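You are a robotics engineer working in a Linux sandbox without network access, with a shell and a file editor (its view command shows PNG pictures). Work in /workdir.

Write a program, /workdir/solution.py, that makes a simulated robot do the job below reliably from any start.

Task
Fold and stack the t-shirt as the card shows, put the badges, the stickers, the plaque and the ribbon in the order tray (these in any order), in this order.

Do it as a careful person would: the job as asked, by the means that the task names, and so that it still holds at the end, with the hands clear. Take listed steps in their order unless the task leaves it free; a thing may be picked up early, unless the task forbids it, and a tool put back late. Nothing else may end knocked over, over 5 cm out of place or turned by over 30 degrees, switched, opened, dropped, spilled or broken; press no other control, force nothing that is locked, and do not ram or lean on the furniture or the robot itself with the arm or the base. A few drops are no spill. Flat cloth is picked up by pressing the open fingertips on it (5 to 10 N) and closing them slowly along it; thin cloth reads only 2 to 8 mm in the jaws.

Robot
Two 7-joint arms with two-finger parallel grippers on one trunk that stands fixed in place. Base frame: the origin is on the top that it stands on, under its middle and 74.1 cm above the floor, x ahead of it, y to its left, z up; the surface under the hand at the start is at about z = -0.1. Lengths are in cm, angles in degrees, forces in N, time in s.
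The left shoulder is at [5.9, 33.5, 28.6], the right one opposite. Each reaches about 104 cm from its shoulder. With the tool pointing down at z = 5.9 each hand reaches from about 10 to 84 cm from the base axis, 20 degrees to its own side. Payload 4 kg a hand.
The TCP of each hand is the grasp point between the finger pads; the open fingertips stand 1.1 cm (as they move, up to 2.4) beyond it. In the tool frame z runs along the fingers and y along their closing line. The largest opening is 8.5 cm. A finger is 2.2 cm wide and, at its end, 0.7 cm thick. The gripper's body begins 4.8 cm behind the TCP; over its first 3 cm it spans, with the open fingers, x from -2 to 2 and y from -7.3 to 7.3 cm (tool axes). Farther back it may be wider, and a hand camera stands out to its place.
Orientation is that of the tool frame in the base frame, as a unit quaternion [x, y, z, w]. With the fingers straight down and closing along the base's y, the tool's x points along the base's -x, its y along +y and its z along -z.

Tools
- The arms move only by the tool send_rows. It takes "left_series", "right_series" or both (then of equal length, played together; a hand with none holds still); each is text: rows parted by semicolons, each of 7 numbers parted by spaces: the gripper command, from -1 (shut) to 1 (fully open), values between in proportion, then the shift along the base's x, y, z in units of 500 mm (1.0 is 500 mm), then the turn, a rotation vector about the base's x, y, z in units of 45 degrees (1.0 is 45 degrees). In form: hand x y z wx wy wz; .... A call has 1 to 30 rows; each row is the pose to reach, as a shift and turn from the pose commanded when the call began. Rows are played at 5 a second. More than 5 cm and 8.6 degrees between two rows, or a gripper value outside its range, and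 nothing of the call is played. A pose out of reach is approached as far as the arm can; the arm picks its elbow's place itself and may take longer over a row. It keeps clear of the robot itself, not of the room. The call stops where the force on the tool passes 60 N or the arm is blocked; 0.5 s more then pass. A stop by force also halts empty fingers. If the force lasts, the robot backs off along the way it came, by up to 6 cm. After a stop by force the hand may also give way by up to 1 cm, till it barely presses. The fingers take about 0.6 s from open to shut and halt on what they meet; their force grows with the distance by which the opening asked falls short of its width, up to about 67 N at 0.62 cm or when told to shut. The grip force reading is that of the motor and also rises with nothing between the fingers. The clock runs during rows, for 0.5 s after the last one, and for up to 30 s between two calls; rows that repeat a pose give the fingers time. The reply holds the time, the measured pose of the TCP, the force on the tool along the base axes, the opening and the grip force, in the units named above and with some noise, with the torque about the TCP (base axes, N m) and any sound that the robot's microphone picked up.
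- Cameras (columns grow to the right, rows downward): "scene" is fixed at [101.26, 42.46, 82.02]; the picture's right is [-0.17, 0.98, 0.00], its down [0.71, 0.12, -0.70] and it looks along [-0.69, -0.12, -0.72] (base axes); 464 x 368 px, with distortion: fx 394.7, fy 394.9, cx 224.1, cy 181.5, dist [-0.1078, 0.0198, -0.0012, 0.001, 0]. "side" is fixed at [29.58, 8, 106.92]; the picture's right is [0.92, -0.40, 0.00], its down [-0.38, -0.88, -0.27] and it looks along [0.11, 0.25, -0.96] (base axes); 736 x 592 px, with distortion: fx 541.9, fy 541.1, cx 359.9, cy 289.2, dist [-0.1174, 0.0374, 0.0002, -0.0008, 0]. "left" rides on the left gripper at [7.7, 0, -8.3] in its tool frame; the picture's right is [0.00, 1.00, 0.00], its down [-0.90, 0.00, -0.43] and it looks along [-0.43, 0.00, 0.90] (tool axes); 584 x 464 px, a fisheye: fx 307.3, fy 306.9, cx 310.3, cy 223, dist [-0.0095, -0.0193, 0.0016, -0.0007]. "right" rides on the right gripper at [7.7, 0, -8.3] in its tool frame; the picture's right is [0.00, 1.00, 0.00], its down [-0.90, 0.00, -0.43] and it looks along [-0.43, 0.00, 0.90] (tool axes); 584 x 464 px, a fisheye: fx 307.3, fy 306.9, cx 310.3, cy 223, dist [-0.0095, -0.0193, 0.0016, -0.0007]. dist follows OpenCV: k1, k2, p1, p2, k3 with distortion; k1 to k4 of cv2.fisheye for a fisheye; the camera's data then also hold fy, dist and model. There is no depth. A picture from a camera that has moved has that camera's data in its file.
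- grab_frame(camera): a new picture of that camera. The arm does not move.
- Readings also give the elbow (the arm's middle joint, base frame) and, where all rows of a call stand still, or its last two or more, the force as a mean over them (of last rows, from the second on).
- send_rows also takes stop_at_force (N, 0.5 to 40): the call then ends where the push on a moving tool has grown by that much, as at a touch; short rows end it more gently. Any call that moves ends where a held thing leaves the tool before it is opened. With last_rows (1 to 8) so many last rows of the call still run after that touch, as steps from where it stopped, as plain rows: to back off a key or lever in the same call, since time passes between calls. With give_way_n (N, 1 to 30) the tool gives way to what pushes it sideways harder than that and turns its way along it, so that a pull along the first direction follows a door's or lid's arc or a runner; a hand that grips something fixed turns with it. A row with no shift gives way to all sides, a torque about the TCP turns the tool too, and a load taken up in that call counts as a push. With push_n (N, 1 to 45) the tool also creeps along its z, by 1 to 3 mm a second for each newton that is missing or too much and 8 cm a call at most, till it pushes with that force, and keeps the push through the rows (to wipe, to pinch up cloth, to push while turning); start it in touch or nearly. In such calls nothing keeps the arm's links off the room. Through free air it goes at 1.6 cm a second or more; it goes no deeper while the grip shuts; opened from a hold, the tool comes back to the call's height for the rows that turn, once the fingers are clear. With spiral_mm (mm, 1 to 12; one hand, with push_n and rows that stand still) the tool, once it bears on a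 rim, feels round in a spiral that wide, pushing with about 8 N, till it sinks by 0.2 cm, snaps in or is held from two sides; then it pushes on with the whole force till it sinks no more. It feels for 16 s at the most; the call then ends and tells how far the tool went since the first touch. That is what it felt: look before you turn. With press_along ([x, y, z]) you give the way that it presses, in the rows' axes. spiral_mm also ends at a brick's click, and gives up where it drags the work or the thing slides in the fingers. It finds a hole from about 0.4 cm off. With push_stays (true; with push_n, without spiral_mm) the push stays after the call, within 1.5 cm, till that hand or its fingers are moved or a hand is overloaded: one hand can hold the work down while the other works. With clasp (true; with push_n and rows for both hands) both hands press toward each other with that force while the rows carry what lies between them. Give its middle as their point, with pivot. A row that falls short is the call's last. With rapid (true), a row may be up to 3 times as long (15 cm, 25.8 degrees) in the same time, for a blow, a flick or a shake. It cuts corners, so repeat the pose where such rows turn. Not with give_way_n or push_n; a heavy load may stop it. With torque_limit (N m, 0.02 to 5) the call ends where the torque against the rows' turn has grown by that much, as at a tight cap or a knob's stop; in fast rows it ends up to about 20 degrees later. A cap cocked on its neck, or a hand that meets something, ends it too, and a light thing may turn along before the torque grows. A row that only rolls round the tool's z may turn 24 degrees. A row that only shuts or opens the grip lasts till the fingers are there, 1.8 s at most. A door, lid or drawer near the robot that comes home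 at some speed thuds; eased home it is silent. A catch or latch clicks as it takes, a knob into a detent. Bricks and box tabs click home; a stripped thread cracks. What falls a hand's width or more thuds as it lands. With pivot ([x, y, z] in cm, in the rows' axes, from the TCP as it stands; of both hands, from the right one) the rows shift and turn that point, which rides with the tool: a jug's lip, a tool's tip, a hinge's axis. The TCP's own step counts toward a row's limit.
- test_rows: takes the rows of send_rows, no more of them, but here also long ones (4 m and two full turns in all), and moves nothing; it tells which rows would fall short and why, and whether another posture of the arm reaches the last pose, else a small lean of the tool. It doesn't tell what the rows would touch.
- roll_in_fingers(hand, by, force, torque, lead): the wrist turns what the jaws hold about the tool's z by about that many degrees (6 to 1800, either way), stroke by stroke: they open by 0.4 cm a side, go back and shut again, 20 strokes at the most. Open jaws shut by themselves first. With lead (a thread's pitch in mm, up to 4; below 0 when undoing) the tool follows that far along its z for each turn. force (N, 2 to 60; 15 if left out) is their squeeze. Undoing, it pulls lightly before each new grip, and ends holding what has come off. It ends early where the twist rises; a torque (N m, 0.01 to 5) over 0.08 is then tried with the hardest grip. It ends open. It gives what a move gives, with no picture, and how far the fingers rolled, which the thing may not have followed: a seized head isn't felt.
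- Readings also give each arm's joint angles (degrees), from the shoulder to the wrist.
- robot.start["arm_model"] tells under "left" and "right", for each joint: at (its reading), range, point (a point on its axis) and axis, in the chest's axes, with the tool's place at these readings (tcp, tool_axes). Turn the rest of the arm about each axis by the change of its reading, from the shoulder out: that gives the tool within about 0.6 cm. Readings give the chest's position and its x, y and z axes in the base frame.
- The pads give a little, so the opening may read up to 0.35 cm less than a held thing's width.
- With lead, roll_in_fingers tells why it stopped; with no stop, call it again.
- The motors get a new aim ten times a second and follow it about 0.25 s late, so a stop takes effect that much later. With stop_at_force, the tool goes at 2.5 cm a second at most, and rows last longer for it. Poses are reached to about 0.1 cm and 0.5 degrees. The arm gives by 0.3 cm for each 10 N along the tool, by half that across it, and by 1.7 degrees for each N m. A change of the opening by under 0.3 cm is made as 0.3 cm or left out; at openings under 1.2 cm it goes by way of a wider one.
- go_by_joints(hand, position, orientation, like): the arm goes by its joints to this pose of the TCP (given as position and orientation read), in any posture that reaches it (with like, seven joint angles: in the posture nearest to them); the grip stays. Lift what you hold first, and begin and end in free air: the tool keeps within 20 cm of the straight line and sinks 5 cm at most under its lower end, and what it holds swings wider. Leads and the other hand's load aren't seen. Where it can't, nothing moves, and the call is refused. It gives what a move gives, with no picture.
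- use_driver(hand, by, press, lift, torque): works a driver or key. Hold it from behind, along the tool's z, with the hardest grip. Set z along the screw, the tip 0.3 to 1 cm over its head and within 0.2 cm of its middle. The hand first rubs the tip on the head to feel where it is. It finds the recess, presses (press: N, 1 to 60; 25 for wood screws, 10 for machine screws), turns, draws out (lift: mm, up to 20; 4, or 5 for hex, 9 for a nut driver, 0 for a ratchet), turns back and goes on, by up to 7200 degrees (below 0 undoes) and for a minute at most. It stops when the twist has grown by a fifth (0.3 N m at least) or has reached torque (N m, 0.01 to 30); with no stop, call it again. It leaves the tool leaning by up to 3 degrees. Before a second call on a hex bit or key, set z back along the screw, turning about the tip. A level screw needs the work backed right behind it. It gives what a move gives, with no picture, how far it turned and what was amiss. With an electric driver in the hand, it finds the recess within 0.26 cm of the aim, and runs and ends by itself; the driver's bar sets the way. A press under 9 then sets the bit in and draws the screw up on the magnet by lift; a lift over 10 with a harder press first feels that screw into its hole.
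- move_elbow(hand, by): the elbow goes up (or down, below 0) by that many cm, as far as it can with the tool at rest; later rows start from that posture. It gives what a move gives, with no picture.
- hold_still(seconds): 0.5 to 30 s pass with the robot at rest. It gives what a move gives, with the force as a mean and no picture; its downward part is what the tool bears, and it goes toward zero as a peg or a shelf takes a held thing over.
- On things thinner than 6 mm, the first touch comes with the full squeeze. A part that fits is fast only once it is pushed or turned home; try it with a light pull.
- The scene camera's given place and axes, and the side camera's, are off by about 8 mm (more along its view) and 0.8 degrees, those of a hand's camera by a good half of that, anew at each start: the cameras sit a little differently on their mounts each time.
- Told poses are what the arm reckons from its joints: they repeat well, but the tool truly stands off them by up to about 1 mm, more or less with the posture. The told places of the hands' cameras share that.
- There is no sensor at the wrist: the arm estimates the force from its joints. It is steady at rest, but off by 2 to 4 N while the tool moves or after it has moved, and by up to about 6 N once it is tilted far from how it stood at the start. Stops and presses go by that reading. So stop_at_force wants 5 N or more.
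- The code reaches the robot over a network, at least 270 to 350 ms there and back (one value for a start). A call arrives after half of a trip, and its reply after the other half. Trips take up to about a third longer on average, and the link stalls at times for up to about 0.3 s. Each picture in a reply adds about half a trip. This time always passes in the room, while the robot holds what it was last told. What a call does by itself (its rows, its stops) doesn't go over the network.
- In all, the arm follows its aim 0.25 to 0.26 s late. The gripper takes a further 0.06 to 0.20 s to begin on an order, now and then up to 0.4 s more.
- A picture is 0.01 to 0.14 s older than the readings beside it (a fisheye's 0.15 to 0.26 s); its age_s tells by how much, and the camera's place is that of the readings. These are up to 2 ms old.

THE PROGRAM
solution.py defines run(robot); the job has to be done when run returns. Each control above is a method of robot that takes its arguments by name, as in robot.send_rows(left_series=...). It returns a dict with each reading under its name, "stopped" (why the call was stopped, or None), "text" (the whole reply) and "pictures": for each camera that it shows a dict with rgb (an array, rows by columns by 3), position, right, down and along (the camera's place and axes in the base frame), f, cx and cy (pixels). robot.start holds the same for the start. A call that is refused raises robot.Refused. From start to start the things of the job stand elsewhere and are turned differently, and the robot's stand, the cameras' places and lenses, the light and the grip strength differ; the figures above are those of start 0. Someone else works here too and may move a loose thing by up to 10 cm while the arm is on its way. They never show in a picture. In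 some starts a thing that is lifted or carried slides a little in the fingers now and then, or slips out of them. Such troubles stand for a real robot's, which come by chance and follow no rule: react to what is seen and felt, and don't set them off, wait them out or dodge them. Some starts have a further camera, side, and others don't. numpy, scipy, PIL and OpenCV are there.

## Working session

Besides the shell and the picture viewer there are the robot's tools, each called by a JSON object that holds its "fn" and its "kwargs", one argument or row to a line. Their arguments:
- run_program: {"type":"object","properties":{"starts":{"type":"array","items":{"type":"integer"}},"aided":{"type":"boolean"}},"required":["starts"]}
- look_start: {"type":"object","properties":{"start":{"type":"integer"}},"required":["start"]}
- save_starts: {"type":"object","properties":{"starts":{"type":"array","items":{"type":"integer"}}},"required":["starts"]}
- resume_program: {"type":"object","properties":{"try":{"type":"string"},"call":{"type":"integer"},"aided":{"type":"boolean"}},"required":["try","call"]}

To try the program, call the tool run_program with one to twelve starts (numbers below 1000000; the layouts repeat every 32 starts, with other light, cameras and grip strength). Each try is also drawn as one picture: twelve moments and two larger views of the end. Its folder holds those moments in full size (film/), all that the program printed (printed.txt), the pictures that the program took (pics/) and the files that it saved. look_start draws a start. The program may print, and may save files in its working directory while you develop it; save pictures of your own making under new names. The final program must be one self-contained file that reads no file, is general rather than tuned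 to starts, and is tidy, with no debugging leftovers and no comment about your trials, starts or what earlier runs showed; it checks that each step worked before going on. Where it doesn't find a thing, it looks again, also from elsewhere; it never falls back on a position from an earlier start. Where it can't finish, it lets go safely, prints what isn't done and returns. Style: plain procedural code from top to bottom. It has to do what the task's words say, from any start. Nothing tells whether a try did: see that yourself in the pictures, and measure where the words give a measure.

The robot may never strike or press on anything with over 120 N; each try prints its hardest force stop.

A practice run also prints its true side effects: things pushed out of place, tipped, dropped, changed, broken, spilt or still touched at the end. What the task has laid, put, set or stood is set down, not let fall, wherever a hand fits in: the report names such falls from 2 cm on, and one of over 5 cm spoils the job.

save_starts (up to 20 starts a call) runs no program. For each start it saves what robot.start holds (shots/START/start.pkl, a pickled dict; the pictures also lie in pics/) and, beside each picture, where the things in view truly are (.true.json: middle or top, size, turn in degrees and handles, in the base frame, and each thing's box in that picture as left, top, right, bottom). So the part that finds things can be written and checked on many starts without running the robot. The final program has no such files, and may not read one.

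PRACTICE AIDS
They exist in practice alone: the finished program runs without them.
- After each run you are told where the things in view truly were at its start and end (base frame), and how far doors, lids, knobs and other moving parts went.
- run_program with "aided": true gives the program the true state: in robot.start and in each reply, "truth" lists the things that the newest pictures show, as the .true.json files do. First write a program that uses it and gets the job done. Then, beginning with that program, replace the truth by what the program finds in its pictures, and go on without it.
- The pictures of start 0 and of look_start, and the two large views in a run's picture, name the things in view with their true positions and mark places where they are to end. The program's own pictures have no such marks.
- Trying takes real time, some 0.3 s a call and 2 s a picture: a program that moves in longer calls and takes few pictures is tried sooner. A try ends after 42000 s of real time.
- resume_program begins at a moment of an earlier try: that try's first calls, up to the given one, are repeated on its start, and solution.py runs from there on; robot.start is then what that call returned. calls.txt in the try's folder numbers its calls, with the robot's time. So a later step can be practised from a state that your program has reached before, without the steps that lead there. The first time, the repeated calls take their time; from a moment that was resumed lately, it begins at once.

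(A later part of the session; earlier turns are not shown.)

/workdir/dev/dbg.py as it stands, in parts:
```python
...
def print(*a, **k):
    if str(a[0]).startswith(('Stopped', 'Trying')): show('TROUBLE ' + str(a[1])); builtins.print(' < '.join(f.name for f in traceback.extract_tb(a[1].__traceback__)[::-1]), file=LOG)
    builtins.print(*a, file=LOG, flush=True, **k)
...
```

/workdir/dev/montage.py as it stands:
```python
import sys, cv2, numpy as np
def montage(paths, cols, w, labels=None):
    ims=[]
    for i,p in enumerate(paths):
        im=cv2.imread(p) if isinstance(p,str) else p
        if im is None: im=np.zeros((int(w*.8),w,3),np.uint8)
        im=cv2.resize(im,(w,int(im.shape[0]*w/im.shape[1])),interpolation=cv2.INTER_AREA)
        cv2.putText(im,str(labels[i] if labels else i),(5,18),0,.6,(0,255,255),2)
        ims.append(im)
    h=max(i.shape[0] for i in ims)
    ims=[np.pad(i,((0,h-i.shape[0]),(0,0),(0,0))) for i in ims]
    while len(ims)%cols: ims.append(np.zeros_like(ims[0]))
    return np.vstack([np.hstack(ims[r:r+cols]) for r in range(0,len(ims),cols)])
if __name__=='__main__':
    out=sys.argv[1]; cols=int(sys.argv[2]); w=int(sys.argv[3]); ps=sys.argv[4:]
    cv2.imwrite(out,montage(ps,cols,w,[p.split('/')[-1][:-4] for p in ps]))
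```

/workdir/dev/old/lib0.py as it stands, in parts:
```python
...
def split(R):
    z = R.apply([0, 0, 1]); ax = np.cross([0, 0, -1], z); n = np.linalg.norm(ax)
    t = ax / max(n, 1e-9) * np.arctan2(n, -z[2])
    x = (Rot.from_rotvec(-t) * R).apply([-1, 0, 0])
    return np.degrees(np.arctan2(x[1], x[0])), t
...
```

{"fn": "run_program", "kwargs": {
  "starts": [5121,5123,5128,5131,5132,5138,5139,5145,5146,5148,5177,5209]
}}

```text
start 5121: the program ran to its end; ended at 864 s after 360 calls; force stops 0; side effects: none; picture: runs/050_start5121/film.png
truly, at the start (base frame, cm): green t-shirt middle [29.1, -14.9, 3.2], its own corners (two of the hem, then the upper outer ends) [[26.0, -22.3, 0.1], [28.5, -15.4, 0.1], [40.1, -14.8, 0.1], [19.8, -16.5, 0.1]], the middle of its top edge [34.8, -8.4, 0.5], 21% lying open; badges middle [42.7, -36.7, 1.5], turned 37.0 degrees; order tray top [61.4, -33.7, 0.4], turned -43.0 degrees; stickers middle [48.5, -40.5, 1.7], turned -39.0 degrees; plaque middle [52.6, -46.8, 1.1], turned 67.0 degrees; ribbon middle [59.6, -53.2, 1.3], turned -172.0 degrees; folded green t-shirt middle [33.5, -53.8, 3.0]; folded green t-shirt middle [33.3, -53.0, 1.0]
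truly, at the end (base frame, cm): green t-shirt middle [32.8, -54.9, 4.8], its own corners (two of the hem, then the upper outer ends) [[35.8, -44.7, 4.8], [42.4, -48.8, 5.0], [31.8, -54.1, 5.4], [38.0, -56.1, 5.2]], the middle of its top edge [38.3, -45.8, 4.8], 27% lying open; badges middle [63.9, -33.0, 1.9], turned 48.0 degrees; order tray top [61.4, -33.7, 0.4], turned -43.0 degrees; stickers middle [65.5, -39.9, 2.1], turned -37.0 degrees; plaque middle [55.7, -32.4, 1.5], turned 47.0 degrees; ribbon middle [59.4, -26.8, 1.7], turned 161.0 degrees; order tray middle [61.4, -33.7, 1.5], turned -43.0 degrees; folded green t-shirt middle [33.5, -53.8, 2.7]; folded green t-shirt middle [33.3, -53.0, 0.9]
The t-shirt is on its pile and the four things are in the order tray.

start 5123: the program ran to its end; ended at 978 s after 379 calls; force stops 0; side effects: none; picture: runs/050_start5123/film.png
truly, at the start (base frame, cm): green t-shirt middle [30.7, -11.9, 2.2], its own corners (two of the hem, then the upper outer ends) [[24.0, -16.1, -0.8], [29.9, -11.9, -0.8], [39.8, -18.1, -0.8], [22.1, -7.8, -0.8]], the middle of its top edge [39.1, -9.8, -0.4], 21% lying open; badges middle [41.3, -27.1, 0.5], turned 34.0 degrees; order tray top [63.5, -24.3, -0.5], turned -81.0 degrees; stickers middle [49.1, -33.9, 0.6], turned -31.0 degrees; plaque middle [49.4, -43.1, 0.0], turned 49.0 degrees; ribbon middle [46.5, -56.6, 0.4], turned -19.0 degrees; folded green t-shirt middle [31.0, -50.5, 2.1]; folded green t-shirt middle [30.9, -49.6, 0.1]
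truly, at the end (base frame, cm): green t-shirt middle [29.9, -50.7, 3.9], its own corners (two of the hem, then the upper outer ends) [[34.0, -42.0, 4.0], [37.3, -47.0, 4.3], [28.8, -48.5, 4.1], [32.7, -52.6, 4.5]], the middle of its top edge [38.6, -43.1, 3.7], 28% lying open; badges middle [62.1, -29.9, 0.8], turned 99.0 degrees; order tray top [63.5, -24.3, -0.5], turned -81.0 degrees; stickers middle [68.0, -28.9, 1.0], turned -26.0 degrees; plaque middle [60.3, -22.1, 0.4], turned 99.0 degrees; ribbon middle [65.3, -22.3, 0.8], turned -39.0 degrees; order tray middle [63.5, -24.3, 0.5], turned -81.0 degrees
The t-shirt is on its pile and the four things are in the order tray.

start 5128: the program ran to its end; ended at 891 s after 351 calls; force stops 0; side effects: none; picture: runs/050_start5128/film.png
truly, at the start (base frame, cm): green t-shirt middle [32.3, -27.6, 2.9], its own corners (two of the hem, then the upper outer ends) [[26.9, -33.5, -0.1], [31.6, -27.9, -0.1], [42.7, -31.2, -0.2], [23.0, -26.0, -0.2]], the middle of its top edge [39.9, -23.4, 0.2], 21% lying open; badges middle [44.8, -44.6, 1.1], turned 49.0 degrees; order tray top [63.1, -39.7, 0.1], turned -49.0 degrees; stickers middle [54.4, -52.2, 1.4], turned -47.0 degrees; plaque middle [59.9, -57.9, 0.8], turned 62.0 degrees; ribbon middle [50.3, -73.7, 1.0], turned -45.0 degrees; folded green t-shirt middle [36.4, -62.3, 2.7]; folded green t-shirt middle [36.3, -61.5, 0.7]; order tray middle [63.1, -39.7, 1.3], turned -49.0 degrees
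truly, at the end (base frame, cm): green t-shirt middle [36.0, -62.8, 4.5], its own corners (two of the hem, then the upper outer ends) [[39.3, -51.5, 5.4], [44.3, -57.6, 4.8], [34.1, -58.4, 4.5], [40.2, -64.3, 4.8]], the middle of its top edge [42.6, -55.0, 4.8], 27% lying open; badges middle [65.2, -46.6, 1.5], turned 131.0 degrees; order tray top [63.1, -39.7, 0.1], turned -49.0 degrees; stickers middle [69.4, -41.6, 1.8], turned -22.0 degrees; plaque middle [59.9, -40.7, 1.2], turned 41.0 degrees; ribbon middle [64.5, -35.9, 1.5], turned -32.0 degrees; order tray middle [63.1, -39.7, 1.3], turned -49.0 degrees; folded green t-shirt middle [36.4, -62.3, 2.5]; folded green t-shirt middle [36.3, -61.5, 0.6]
The t-shirt is on its pile and the four things are in the order tray.

start 5131: the program ran to its end; ended at 851 s after 334 calls; force stops 0; side effects: none; picture: runs/050_start5131/film.png
truly, at the start (base frame, cm): green t-shirt middle [29.7, -10.0, 3.2], its own corners (two of the hem, then the upper outer ends) [[22.7, -13.8, 0.1], [28.9, -10.0, 0.1], [38.3, -16.9, 0.1], [21.5, -5.4, 0.1]], the middle of its top edge [38.2, -8.6, 0.5], 20% lying open; badges middle [31.2, -39.1, 1.4], turned 3.0 degrees; order tray top [49.3, -44.0, 0.4], turned -87.0 degrees; stickers middle [35.2, -47.8, 1.5], turned -79.0 degrees; plaque middle [33.4, -57.1, 1.0], turned -25.0 degrees; ribbon middle [23.8, -64.1, 1.3], turned -82.0 degrees; order tray middle [49.3, -44.0, 1.4], turned -87.0 degrees
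truly, at the end (base frame, cm): green t-shirt middle [12.7, -50.7, 4.8], its own corners (two of the hem, then the upper outer ends) [[22.7, -45.0, 4.9], [22.8, -51.7, 4.9], [13.2, -47.7, 4.8], [13.8, -54.2, 5.6]], the middle of its top edge [22.3, -49.3, 4.8], 28% lying open; badges middle [46.4, -50.1, 1.8], turned 3.0 degrees; order tray top [49.4, -44.0, 0.4], turned -87.0 degrees; stickers middle [53.7, -49.6, 1.9], turned -105.0 degrees; plaque middle [45.9, -42.6, 1.3], turned 3.0 degrees; ribbon middle [53.4, -42.2, 1.7], turned -48.0 degrees; order tray middle [49.4, -44.0, 1.4], turned -87.0 degrees; folded green t-shirt middle [12.9, -50.8, 2.7]; folded green t-shirt middle [13.5, -50.1, 0.9]
The t-shirt is on its pile and the four things are in the order tray.

start 5132: the program ran to its end; ended at 882 s after 342 calls; force stops 0; side effects: none; picture: runs/050_start5132/film.png
truly, at the start (base frame, cm): green t-shirt middle [22.8, -1.7, 3.1], its own corners (two of the hem, then the upper outer ends) [[19.9, -9.1, 0.0], [22.2, -2.2, 0.0], [33.8, -1.4, 0.0], [13.5, -3.5, 0.0]], the middle of its top edge [28.4, 4.9, 0.4], 21% lying open; badges middle [38.5, -28.8, 1.3], turned 27.0 degrees; order tray top [62.2, -22.7, 0.3], turned -27.0 degrees; stickers middle [45.2, -32.1, 1.4], turned -40.0 degrees; plaque middle [49.6, -40.9, 0.8], turned 48.0 degrees; ribbon middle [54.4, -46.5, 1.2], turned -69.0 degrees; folded green t-shirt middle [34.2, -50.9, 2.9]; folded green t-shirt middle [34.1, -50.1, 0.9]; order tray middle [62.2, -22.7, 1.3], turned -27.0 degrees
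truly, at the end (base frame, cm): green t-shirt middle [33.0, -51.7, 4.8], its own corners (two of the hem, then the upper outer ends) [[36.9, -41.7, 4.9], [42.6, -46.2, 4.9], [31.4, -50.5, 4.8], [35.7, -52.3, 5.4]], the middle of its top edge [40.1, -43.9, 4.7], 26% lying open; badges middle [65.8, -27.7, 1.7], turned -27.0 degrees; order tray top [62.3, -22.7, 0.3], turned -27.0 degrees; stickers middle [67.7, -22.0, 1.8], turned -31.0 degrees; plaque middle [58.4, -24.6, 1.2], turned 63.0 degrees; ribbon middle [61.0, -18.5, 1.6], turned -126.0 degrees; order tray middle [62.3, -22.7, 1.3], turned -27.0 degrees
The t-shirt is on its pile and the four things are in the order tray.

start 5138: the program ran to its end; ended at 894 s after 343 calls; force stops 0; side effects: none; picture: runs/050_start5138/film.png
truly, at the start (base frame, cm): green t-shirt middle [26.5, -27.5, 2.8], its own corners (two of the hem, then the upper outer ends) [[18.6, -28.1, -0.2], [25.8, -27.2, -0.2], [31.6, -37.3, -0.3], [20.9, -19.9, -0.3]], the middle of its top edge [34.9, -29.6, 0.2], 20% lying open; badges middle [28.6, -56.7, 1.0], turned -3.0 degrees; order tray top [43.7, -60.9, 0.0], turned -86.0 degrees; stickers middle [20.1, -53.4, 1.2], turned -105.0 degrees; plaque middle [27.0, -70.4, 0.7], turned -1.0 degrees; ribbon middle [28.1, -64.5, 0.9], turned -100.0 degrees; folded green t-shirt middle [2.7, -61.3, 2.6]; folded green t-shirt middle [3.3, -60.7, 0.6]
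truly, at the end (base frame, cm): green t-shirt middle [3.2, -60.9, 4.5], its own corners (two of the hem, then the upper outer ends) [[14.2, -57.1, 4.3], [13.7, -64.0, 4.9], [4.1, -62.1, 4.3], [2.9, -61.5, 5.4]], the middle of its top edge [13.2, -61.2, 4.4], 26% lying open; badges middle [42.4, -66.9, 1.4], turned 4.0 degrees; order tray top [43.7, -61.0, 0.0], turned -86.0 degrees; stickers middle [42.3, -61.1, 1.5], turned -56.0 degrees; plaque middle [46.1, -55.1, 1.0], turned 4.0 degrees; ribbon middle [47.6, -62.0, 1.3], turned -156.0 degrees; order tray middle [43.7, -61.0, 1.1], turned -86.0 degrees
The t-shirt is on its pile and the four things are in the order tray.

start 5139: the program ran to its end; ended at 801 s after 319 calls; force stops 0; side effects: none; picture: runs/050_start5139/film.png
truly, at the start (base frame, cm): green t-shirt middle [38.0, -21.8, 2.4], its own corners (two of the hem, then the upper outer ends) [[32.9, -27.9, -0.6], [37.2, -22.0, -0.6], [48.6, -24.9, -0.7], [28.6, -20.5, -0.7]], the middle of its top edge [45.4, -17.2, -0.3], 21% lying open; badges middle [49.9, -41.2, 0.6], turned 39.0 degrees; order tray top [70.9, -35.2, -0.4], turned -75.0 degrees; stickers middle [54.5, -49.3, 0.8], turned -33.0 degrees; plaque middle [62.6, -54.4, 0.3], turned 25.0 degrees; ribbon middle [57.3, -71.5, 0.4], turned -105.0 degrees; folded green t-shirt middle [44.2, -62.7, 2.2]; folded green t-shirt middle [44.1, -61.8, 0.2]
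truly, at the end (base frame, cm): green t-shirt middle [43.0, -63.2, 4.1], its own corners (two of the hem, then the upper outer ends) [[47.7, -53.6, 4.1], [51.1, -56.9, 4.4], [41.8, -64.0, 4.5], [41.7, -62.7, 5.1]], the middle of its top edge [50.3, -56.1, 4.2], 25% lying open; badges middle [70.1, -41.1, 1.0], turned 105.0 degrees; order tray top [70.9, -35.2, -0.4], turned -75.0 degrees; stickers middle [75.6, -39.0, 1.2], turned -48.0 degrees; plaque middle [67.5, -33.5, 0.7], turned 15.0 degrees; ribbon middle [74.1, -31.6, 0.8], turned -119.0 degrees; order tray middle [70.9, -35.2, 0.7], turned -75.0 degrees; folded green t-shirt middle [44.2, -62.7, 2.0]
The t-shirt is on its pile and the four things are in the order tray.

start 5145: the program ran to its end; ended at 914 s after 349 calls; force stops 0; side effects: none; picture: runs/050_start5145/film.png
truly, at the start (base frame, cm): green t-shirt middle [30.9, -13.2, 2.7], its own corners (two of the hem, then the upper outer ends) [[23.2, -15.0, -0.4], [30.2, -13.0, -0.4], [37.4, -22.2, -0.4], [24.3, -6.6, -0.4]], the middle of its top edge [39.6, -14.1, 0.0], 21% lying open; badges middle [25.4, -42.5, 0.9], turned -7.0 degrees; order tray top [44.2, -52.2, -0.1], turned -115.0 degrees; stickers middle [25.1, -51.6, 1.2], turned -90.0 degrees; plaque middle [24.6, -58.0, 0.5], turned -2.0 degrees; ribbon middle [22.5, -67.1, 0.8], turned -120.0 degrees; folded green t-shirt middle [6.8, -52.7, 2.5]; folded green t-shirt middle [7.3, -52.1, 0.5]; order tray middle [44.2, -52.2, 1.1], turned -115.0 degrees
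truly, at the end (base frame, cm): green t-shirt middle [6.7, -52.5, 4.4], its own corners (two of the hem, then the upper outer ends) [[16.8, -48.8, 4.1], [18.3, -58.7, 5.0], [5.3, -51.9, 4.2], [5.0, -48.4, 4.2]], the middle of its top edge [16.6, -51.5, 4.0], 29% lying open; badges middle [39.7, -56.3, 1.3], turned -113.0 degrees; order tray top [44.2, -52.2, -0.1], turned -115.0 degrees; stickers middle [45.1, -58.8, 1.6], turned -25.0 degrees; plaque middle [43.2, -48.7, 0.9], turned -25.0 degrees; ribbon middle [48.7, -52.3, 1.2], turned -100.0 degrees; order tray middle [44.2, -52.2, 1.1], turned -115.0 degrees; folded green t-shirt middle [6.6, -52.8, 2.3]; folded green t-shirt middle [7.3, -52.1, 0.4]
The t-shirt is on its pile and the four things are in the order tray.

start 5146: the program ran to its end; ended at 775 s after 317 calls; force stops 0; side effects: none; picture: runs/050_start5146/film.png
truly, at the start (base frame, cm): green t-shirt middle [24.1, 11.9, 2.5], its own corners (two of the hem, then the upper outer ends) [[28.8, 5.5, -0.6], [24.1, 11.2, -0.6], [29.6, 21.5, -0.6], [20.6, 3.1, -0.6]], the middle of its top edge [21.4, 20.2, -0.2], 20% lying open; badges middle [39.6, 33.4, 0.8], turned 136.0 degrees; order tray top [33.4, 53.3, -0.3], turned 25.0 degrees; stickers middle [42.5, 39.6, 0.9], turned 59.0 degrees; plaque middle [50.0, 45.6, 0.3], turned 140.0 degrees; ribbon middle [54.1, 52.8, 0.6], turned 60.0 degrees; order tray middle [33.4, 53.3, 0.7], turned 25.0 degrees
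truly, at the end (base frame, cm): green t-shirt middle [59.4, 29.8, 4.1], its own corners (two of the hem, then the upper outer ends) [[49.1, 33.1, 4.3], [53.5, 36.7, 4.2], [59.2, 28.0, 4.0], [60.2, 34.9, 4.1]], the middle of its top edge [51.6, 37.0, 4.0], 26% lying open; badges middle [33.3, 50.8, 1.2], turned 115.0 degrees; order tray top [33.4, 53.4, -0.3], turned 25.0 degrees; stickers middle [39.6, 54.9, 1.3], turned 44.0 degrees; plaque middle [35.4, 59.0, 0.7], turned -155.0 degrees; ribbon middle [28.2, 48.9, 1.0], turned 70.0 degrees; order tray middle [33.4, 53.4, 0.7], turned 25.0 degrees; folded green t-shirt middle [59.1, 30.0, 2.0]; folded green t-shirt middle [58.3, 29.9, 0.2]
The t-shirt is on its pile and the four things are in the order tray.

start 5148: the program ran to its end; ended at 1121 s after 442 calls; force stops 0; side effects: none; picture: runs/050_start5148/film.png
truly, at the start (base frame, cm): green t-shirt middle [15.8, -13.0, 2.3], its own corners (two of the hem, then the upper outer ends) [[9.0, -17.0, -0.7], [15.0, -13.0, -0.7], [24.7, -19.5, -0.8], [7.4, -8.6, -0.8]], the middle of its top edge [24.3, -11.2, -0.4], 21% lying open; badges middle [34.0, -32.7, 0.6], turned 49.0 degrees; order tray top [52.4, -27.7, -0.5], turned -25.0 degrees; stickers middle [39.3, -38.0, 0.7], turned -56.0 degrees; plaque middle [45.2, -45.8, 0.2], turned 42.0 degrees; ribbon middle [49.3, -50.1, 0.4], turned -44.0 degrees; folded green t-shirt middle [24.4, -50.1, 2.1]; folded green t-shirt middle [24.4, -49.3, 0.1]; order tray middle [52.4, -27.7, 0.5], turned -25.0 degrees
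truly, at the end (base frame, cm): green t-shirt middle [23.9, -50.9, 4.0], its own corners (two of the hem, then the upper outer ends) [[26.8, -40.8, 3.8], [34.2, -45.7, 4.3], [23.7, -52.3, 3.7], [28.2, -53.1, 4.4]], the middle of its top edge [30.9, -42.6, 3.6], 29% lying open; badges middle [55.9, -31.8, 1.0], turned 65.0 degrees; order tray top [52.5, -27.7, -0.5], turned -25.0 degrees; stickers middle [50.7, -28.9, 1.0], turned -111.0 degrees; plaque middle [48.8, -22.5, 0.6], turned 65.0 degrees; ribbon middle [59.0, -26.1, 0.8], turned -84.0 degrees; order tray middle [52.5, -27.7, 0.5], turned -25.0 degrees; folded green t-shirt middle [24.6, -50.1, 1.9]; folded green t-shirt middle [24.4, -49.3, 0.0]
Trying again: the fingers missed the stickers
The t-shirt is on its pile and the four things are in the order tray.

start 5177: the program ran to its end; ended at 936 s after 367 calls; force stops 0; side effects: none; picture: runs/050_start5177/film.png
truly, at the start (base frame, cm): green t-shirt middle [30.9, -13.2, 2.7], its own corners (two of the hem, then the upper outer ends) [[23.2, -15.0, -0.4], [30.2, -13.0, -0.4], [37.4, -22.2, -0.4], [24.3, -6.6, -0.4]], the middle of its top edge [39.6, -14.1, 0.0], 21% lying open; badges middle [25.4, -42.5, 0.9], turned -7.0 degrees; order tray top [44.2, -52.2, -0.1], turned -115.0 degrees; stickers middle [25.1, -51.6, 1.2], turned -90.0 degrees; plaque middle [24.6, -58.0, 0.5], turned -2.0 degrees; ribbon middle [22.5, -67.1, 0.8], turned -120.0 degrees; order tray middle [44.2, -52.2, 1.1], turned -115.0 degrees
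truly, at the end (base frame, cm): green t-shirt middle [4.9, -52.8, 4.3], its own corners (two of the hem, then the upper outer ends) [[15.0, -49.2, 4.3], [12.1, -57.1, 4.1], [5.9, -56.1, 4.3], [3.9, -51.8, 4.2]], the middle of its top edge [14.7, -52.4, 4.4], 26% lying open; badges middle [39.9, -56.8, 1.3], turned -114.0 degrees; order tray top [44.3, -52.2, -0.1], turned -115.0 degrees; stickers middle [45.4, -59.3, 1.6], turned -25.0 degrees; plaque middle [42.8, -49.3, 0.9], turned 65.0 degrees; ribbon middle [47.7, -52.2, 1.2], turned -130.0 degrees; order tray middle [44.3, -52.2, 1.1], turned -115.0 degrees; folded green t-shirt middle [6.3, -52.8, 2.3]; folded green t-shirt middle [7.3, -52.1, 0.4]
The t-shirt is on its pile and the four things are in the order tray.

start 5209: the program ran to its end; ended at 956 s after 363 calls; force stops 0; side effects: none; picture: runs/050_start5209/film.png
truly, at the start (base frame, cm): green t-shirt middle [30.9, -13.2, 2.7], its own corners (two of the hem, then the upper outer ends) [[23.2, -15.0, -0.4], [30.2, -13.0, -0.4], [37.4, -22.2, -0.4], [24.3, -6.6, -0.4]], the middle of its top edge [39.6, -14.1, 0.0], 21% lying open; badges middle [25.4, -42.5, 0.9], turned -7.0 degrees; order tray top [44.2, -52.2, -0.1], turned -115.0 degrees; stickers middle [25.1, -51.6, 1.2], turned -90.0 degrees; plaque middle [24.6, -58.0, 0.5], turned -2.0 degrees; ribbon middle [22.5, -67.1, 0.8], turned -120.0 degrees; order tray middle [44.2, -52.2, 1.1], turned -115.0 degrees
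truly, at the end (base frame, cm): green t-shirt middle [5.8, -52.8, 4.4], its own corners (two of the hem, then the upper outer ends) [[16.7, -49.0, 4.2], [15.8, -54.9, 4.5], [5.6, -51.1, 4.5], [5.7, -55.4, 5.7]], the middle of its top edge [15.9, -53.0, 4.0], 27% lying open; badges middle [39.9, -56.8, 1.3], turned -113.0 degrees; order tray top [44.2, -52.2, -0.1], turned -115.0 degrees; stickers middle [45.7, -59.0, 1.6], turned -173.0 degrees; plaque middle [42.8, -49.3, 0.9], turned 65.0 degrees; ribbon middle [47.8, -52.0, 1.2], turned -130.0 degrees; order tray middle [44.2, -52.2, 1.1], turned -115.0 degrees; folded green t-shirt middle [6.4, -52.8, 2.3]; folded green t-shirt middle [7.3, -52.1, 0.4]
Trying again: stopped in row 1 (right hand): the held thing left the tool; the commanded pose is now the measured one
The t-shirt is on its pile and the four things are in the order tray.
```

```bash
cd /workdir/dev; md5sum ../solution.py; for d in ../runs/050_start*; do b=$(basename $d); mkdir -p ../data/$b; cp -r $d/pics $d/calls.txt ../data/$b/; done; OMP_NUM_THREADS=1 python3 fin.py 050
```

```text
76eb27de023f67647f4cd159a475d429  ../solution.py
5121 print off [-0.4  0.3] overhang fold/neck/left/right: first [ 0.5 -0.3  0.2  0.9] last [ 0.6 -0.   0.3  0.7] pile [21.6 18.3]
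5123 print off [ 0.5 -0.9] overhang fold/neck/left/right: first [ 0.6 -0.2  0.9  0.4] last [0.5 1.6 1.6 0.9] pile [21.6 18.3]
5128 print off [-0.3  0.1] overhang fold/neck/left/right: first [-0.2  0.2  0.1  0.6] last [-0.1  0.1  0.1  0.4] pile [21.7 18.2]
5131 print off [-0.6 -0.1] overhang fold/neck/left/right: first [-0.7  5.6  0.2  1. ] last [-0.3  0.5  0.5  0.4] pile [21.6 18.3]
5132 print off [-1.  0.] overhang fold/neck/left/right: first [ 1.  -0.5  0.9  0.5] last [ 0.8 -0.4  0.9  0.3] pile [21.9 18.4]
5138 print off [ 0.8 -0.3] overhang fold/neck/left/right: first [-0.8  3.   0.1 -0.2] last [-1.   1.4  0.2 -0.1] pile [21.2 18.1]
5139 print off [-1.1  0.1] overhang fold/neck/left/right: first [ 0.1 -0.3  0.1 -0.1] last [ 0.3 -0.3  0.3 -0.4] pile [21.5 18.2]
5145 print off [0.2 0.4] overhang fold/neck/left/right: first [-0.7  7.9  0.6  1.4] last [-0.6  0.6  0.8  1.2] pile [21.6 18.3]
5146 print off [0.5 0.3] overhang fold/neck/left/right: first [-0.3  0.6  0.3  0.7] last [-0.1  0.8  0.2  0.3] pile [21.2 18. ]
5148 print off [1.2 0.3] overhang fold/neck/left/right: first [ 0.8 -0.   1.   1.2] last [0.2 0.7 1.1 1.1] pile [21.6 18.3]
5177 print off [-1.2 -0. ] overhang fold/neck/left/right: first [-0.7  8.3  1.6 -0.1] last [ 0.9 -0.4 -0.1  0.8] pile [21.5 18.2]
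5209 print off [-0.9  0. ] overhang fold/neck/left/right: first [-0.7  8.4  1.2  0.5] last [0.4 0.3 0.3 1. ] pile [21.6 18.3]
```

View /workdir/dev/a.png

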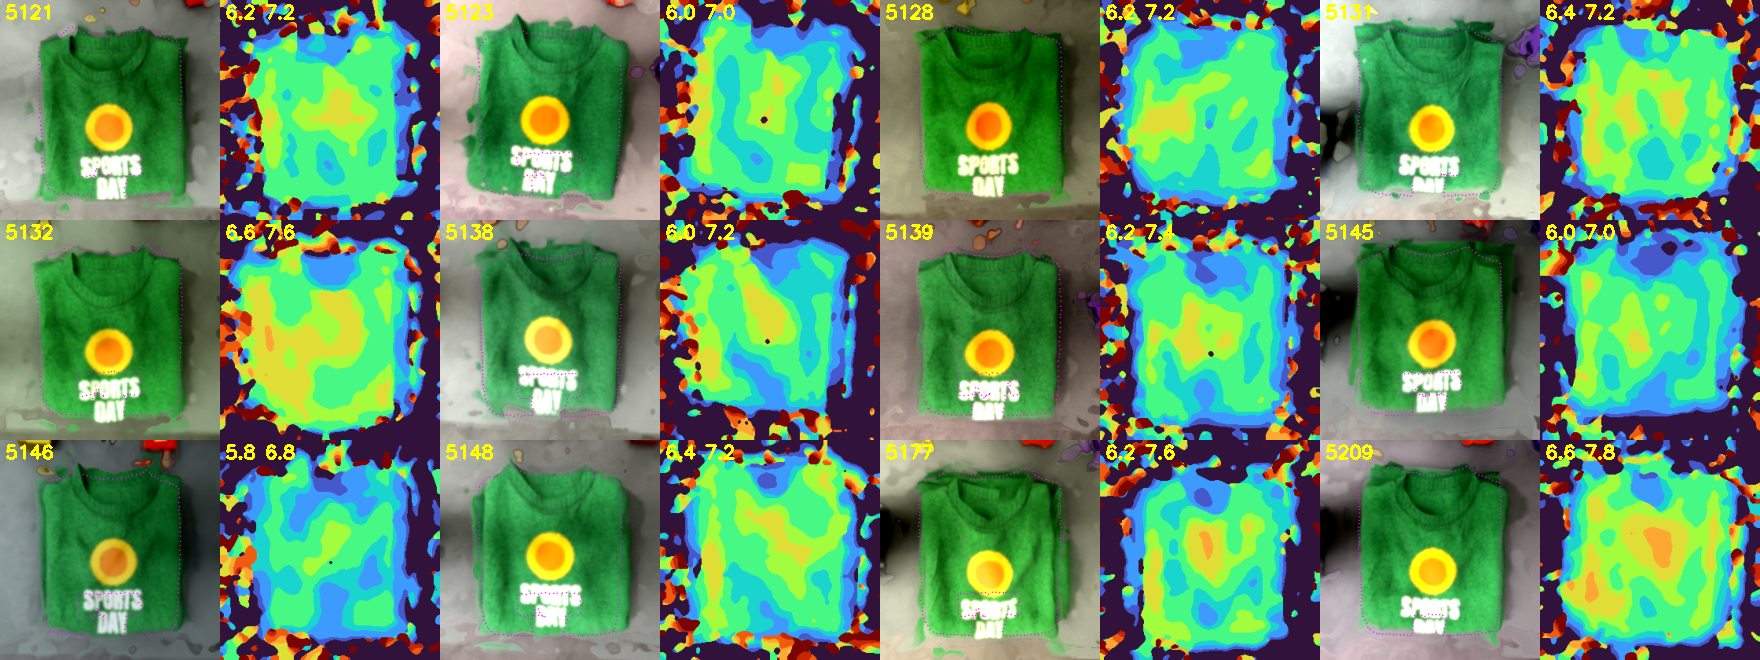

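```bash
cd /workdir/dev; sed -e "s/^    print(s,'print off'.*/    so=lambda o:np.array([(o@w).max()-np.median([(o@w)[np.abs((o-mid)@right_of(w)-t)<.3].max() for t in np.linspace(-7,7,15)]) for w in W]); print(s,'sticks out beyond its own edge fold\/neck\/left\/right',so(out).round(1),' the pile alone',so(pile).round(1))/" -e "s/^cv2.imwrite('a.png'.*/cv2.imwrite('a.png',montage([i for i,l in zip(ims,L) if l in ('5177','5123','5148','5145')],4,330,[l for l in L if l in ('5177','5123','5148','5145')]))/" fin.py > fin2.py; OMP_NUM_THREADS=1 python3 fin2.py 050
python3 - <<'EOF'
import ast,re
s=open('/workdir/solution.py').read(); t=ast.parse(s)
names=[n.name for n in t.body if isinstance(n,(ast.FunctionDef,ast.ClassDef))]+[x.id for n in t.body if isinstance(n,ast.Assign) for tg in n.targets for x in ast.walk(tg) if isinstance(x,ast.Name)]
print('unused:',[n for n in names if len(re.findall(r'\b'+n+r'\b',s))<2],'lines',s.count('\n'))
print([l.strip()[:90] for l in s.split('\n') if re.search(r'\bopen\(|pickle|truth|imwrite|imread|print\(|^import|^from',l)])
EOF
python3 - <<'EOF'
import glob,cv2,sys
sys.path.insert(0,'/workdir/dev')
from montage import montage
ims=[];L=[]
for D in sorted(glob.glob('/workdir/data/050_start*')):
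    f=[f for f in sorted(glob.glob(D+'/pics/*.png')) if f.endswith(('left.png','right.png'))][-1]
    ims.append(cv2.imread(f)[20:320,160:460]); L.append(D[-4:])
cv2.imwrite('/workdir/dev/b.png',montage(ims,6,200,L))
EOF
```

```text
5121 sticks out beyond its own edge fold/neck/left/right [0.4 0.9 0.4 0.3]  the pile alone [0.2 0.8 0.1 0.1]
5123 sticks out beyond its own edge fold/neck/left/right [0.2 1.5 0.6 0.6]  the pile alone [0.2 0.9 0.1 0.2]
5128 sticks out beyond its own edge fold/neck/left/right [0.3 0.4 0.1 0. ]  the pile alone [0.2 0.7 0.1 0.1]
5131 sticks out beyond its own edge fold/neck/left/right [0.3 0.2 0.3 0.2]  the pile alone [0.2 0.8 0.1 0.2]
5132 sticks out beyond its own edge fold/neck/left/right [0.5 0.8 0.6 0.3]  the pile alone [0.2 0.7 0.1 0.2]
5138 sticks out beyond its own edge fold/neck/left/right [0.1 0.7 0.3 0.2]  the pile alone [0.2 0.9 0.3 0.2]
5139 sticks out beyond its own edge fold/neck/left/right [0.1 0.7 0.4 0.1]  the pile alone [0.2 0.8 0.1 0.2]
5145 sticks out beyond its own edge fold/neck/left/right [0.2 0.2 0.2 0.4]  the pile alone [0.2 0.8 0.2 0.1]
5146 sticks out beyond its own edge fold/neck/left/right [0.5 0.7 0.2 0.1]  the pile alone [0.2 0.9 0.1 0.1]
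5148 sticks out beyond its own edge fold/neck/left/right [0.1 0.9 0.7 0.1]  the pile alone [0.1 0.9 0.1 0.2]
5177 sticks out beyond its own edge fold/neck/left/right [0.4 0.8 0.1 0.2]  the pile alone [0.3 0.9 0.1 0.2]
5209 sticks out beyond its own edge fold/neck/left/right [0.6 0.6 0.3 0.5]  the pile alone [0.3 0.8 0.1 0.1]
unused: ['run'] lines 1485
['import contextlib', 'import itertools', 'import cv2', 'import numpy as np', 'from scipy import ndimage, optimize', 'from scipy.spatial import cKDTree', 'from scipy.spatial.transform import Rotation', 'print("Trying again:", trouble)', 'print("The stack is left as it is:", trouble)', 'print("Stopped:", trouble)', 'print("Not done: " + ", ".join(to_do) if to_do else "The t-shirt is on its pile and the fo']
```

View /workdir/dev/a.png

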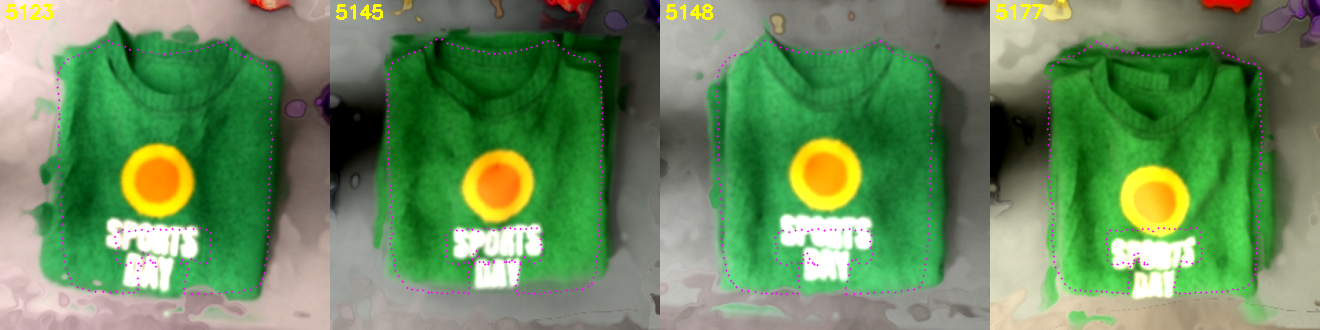

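View /workdir/dev/b.png

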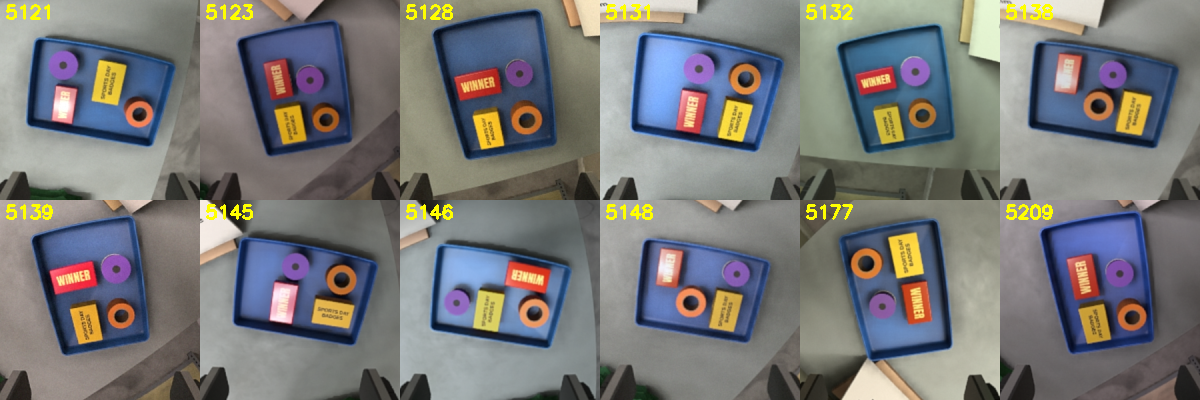

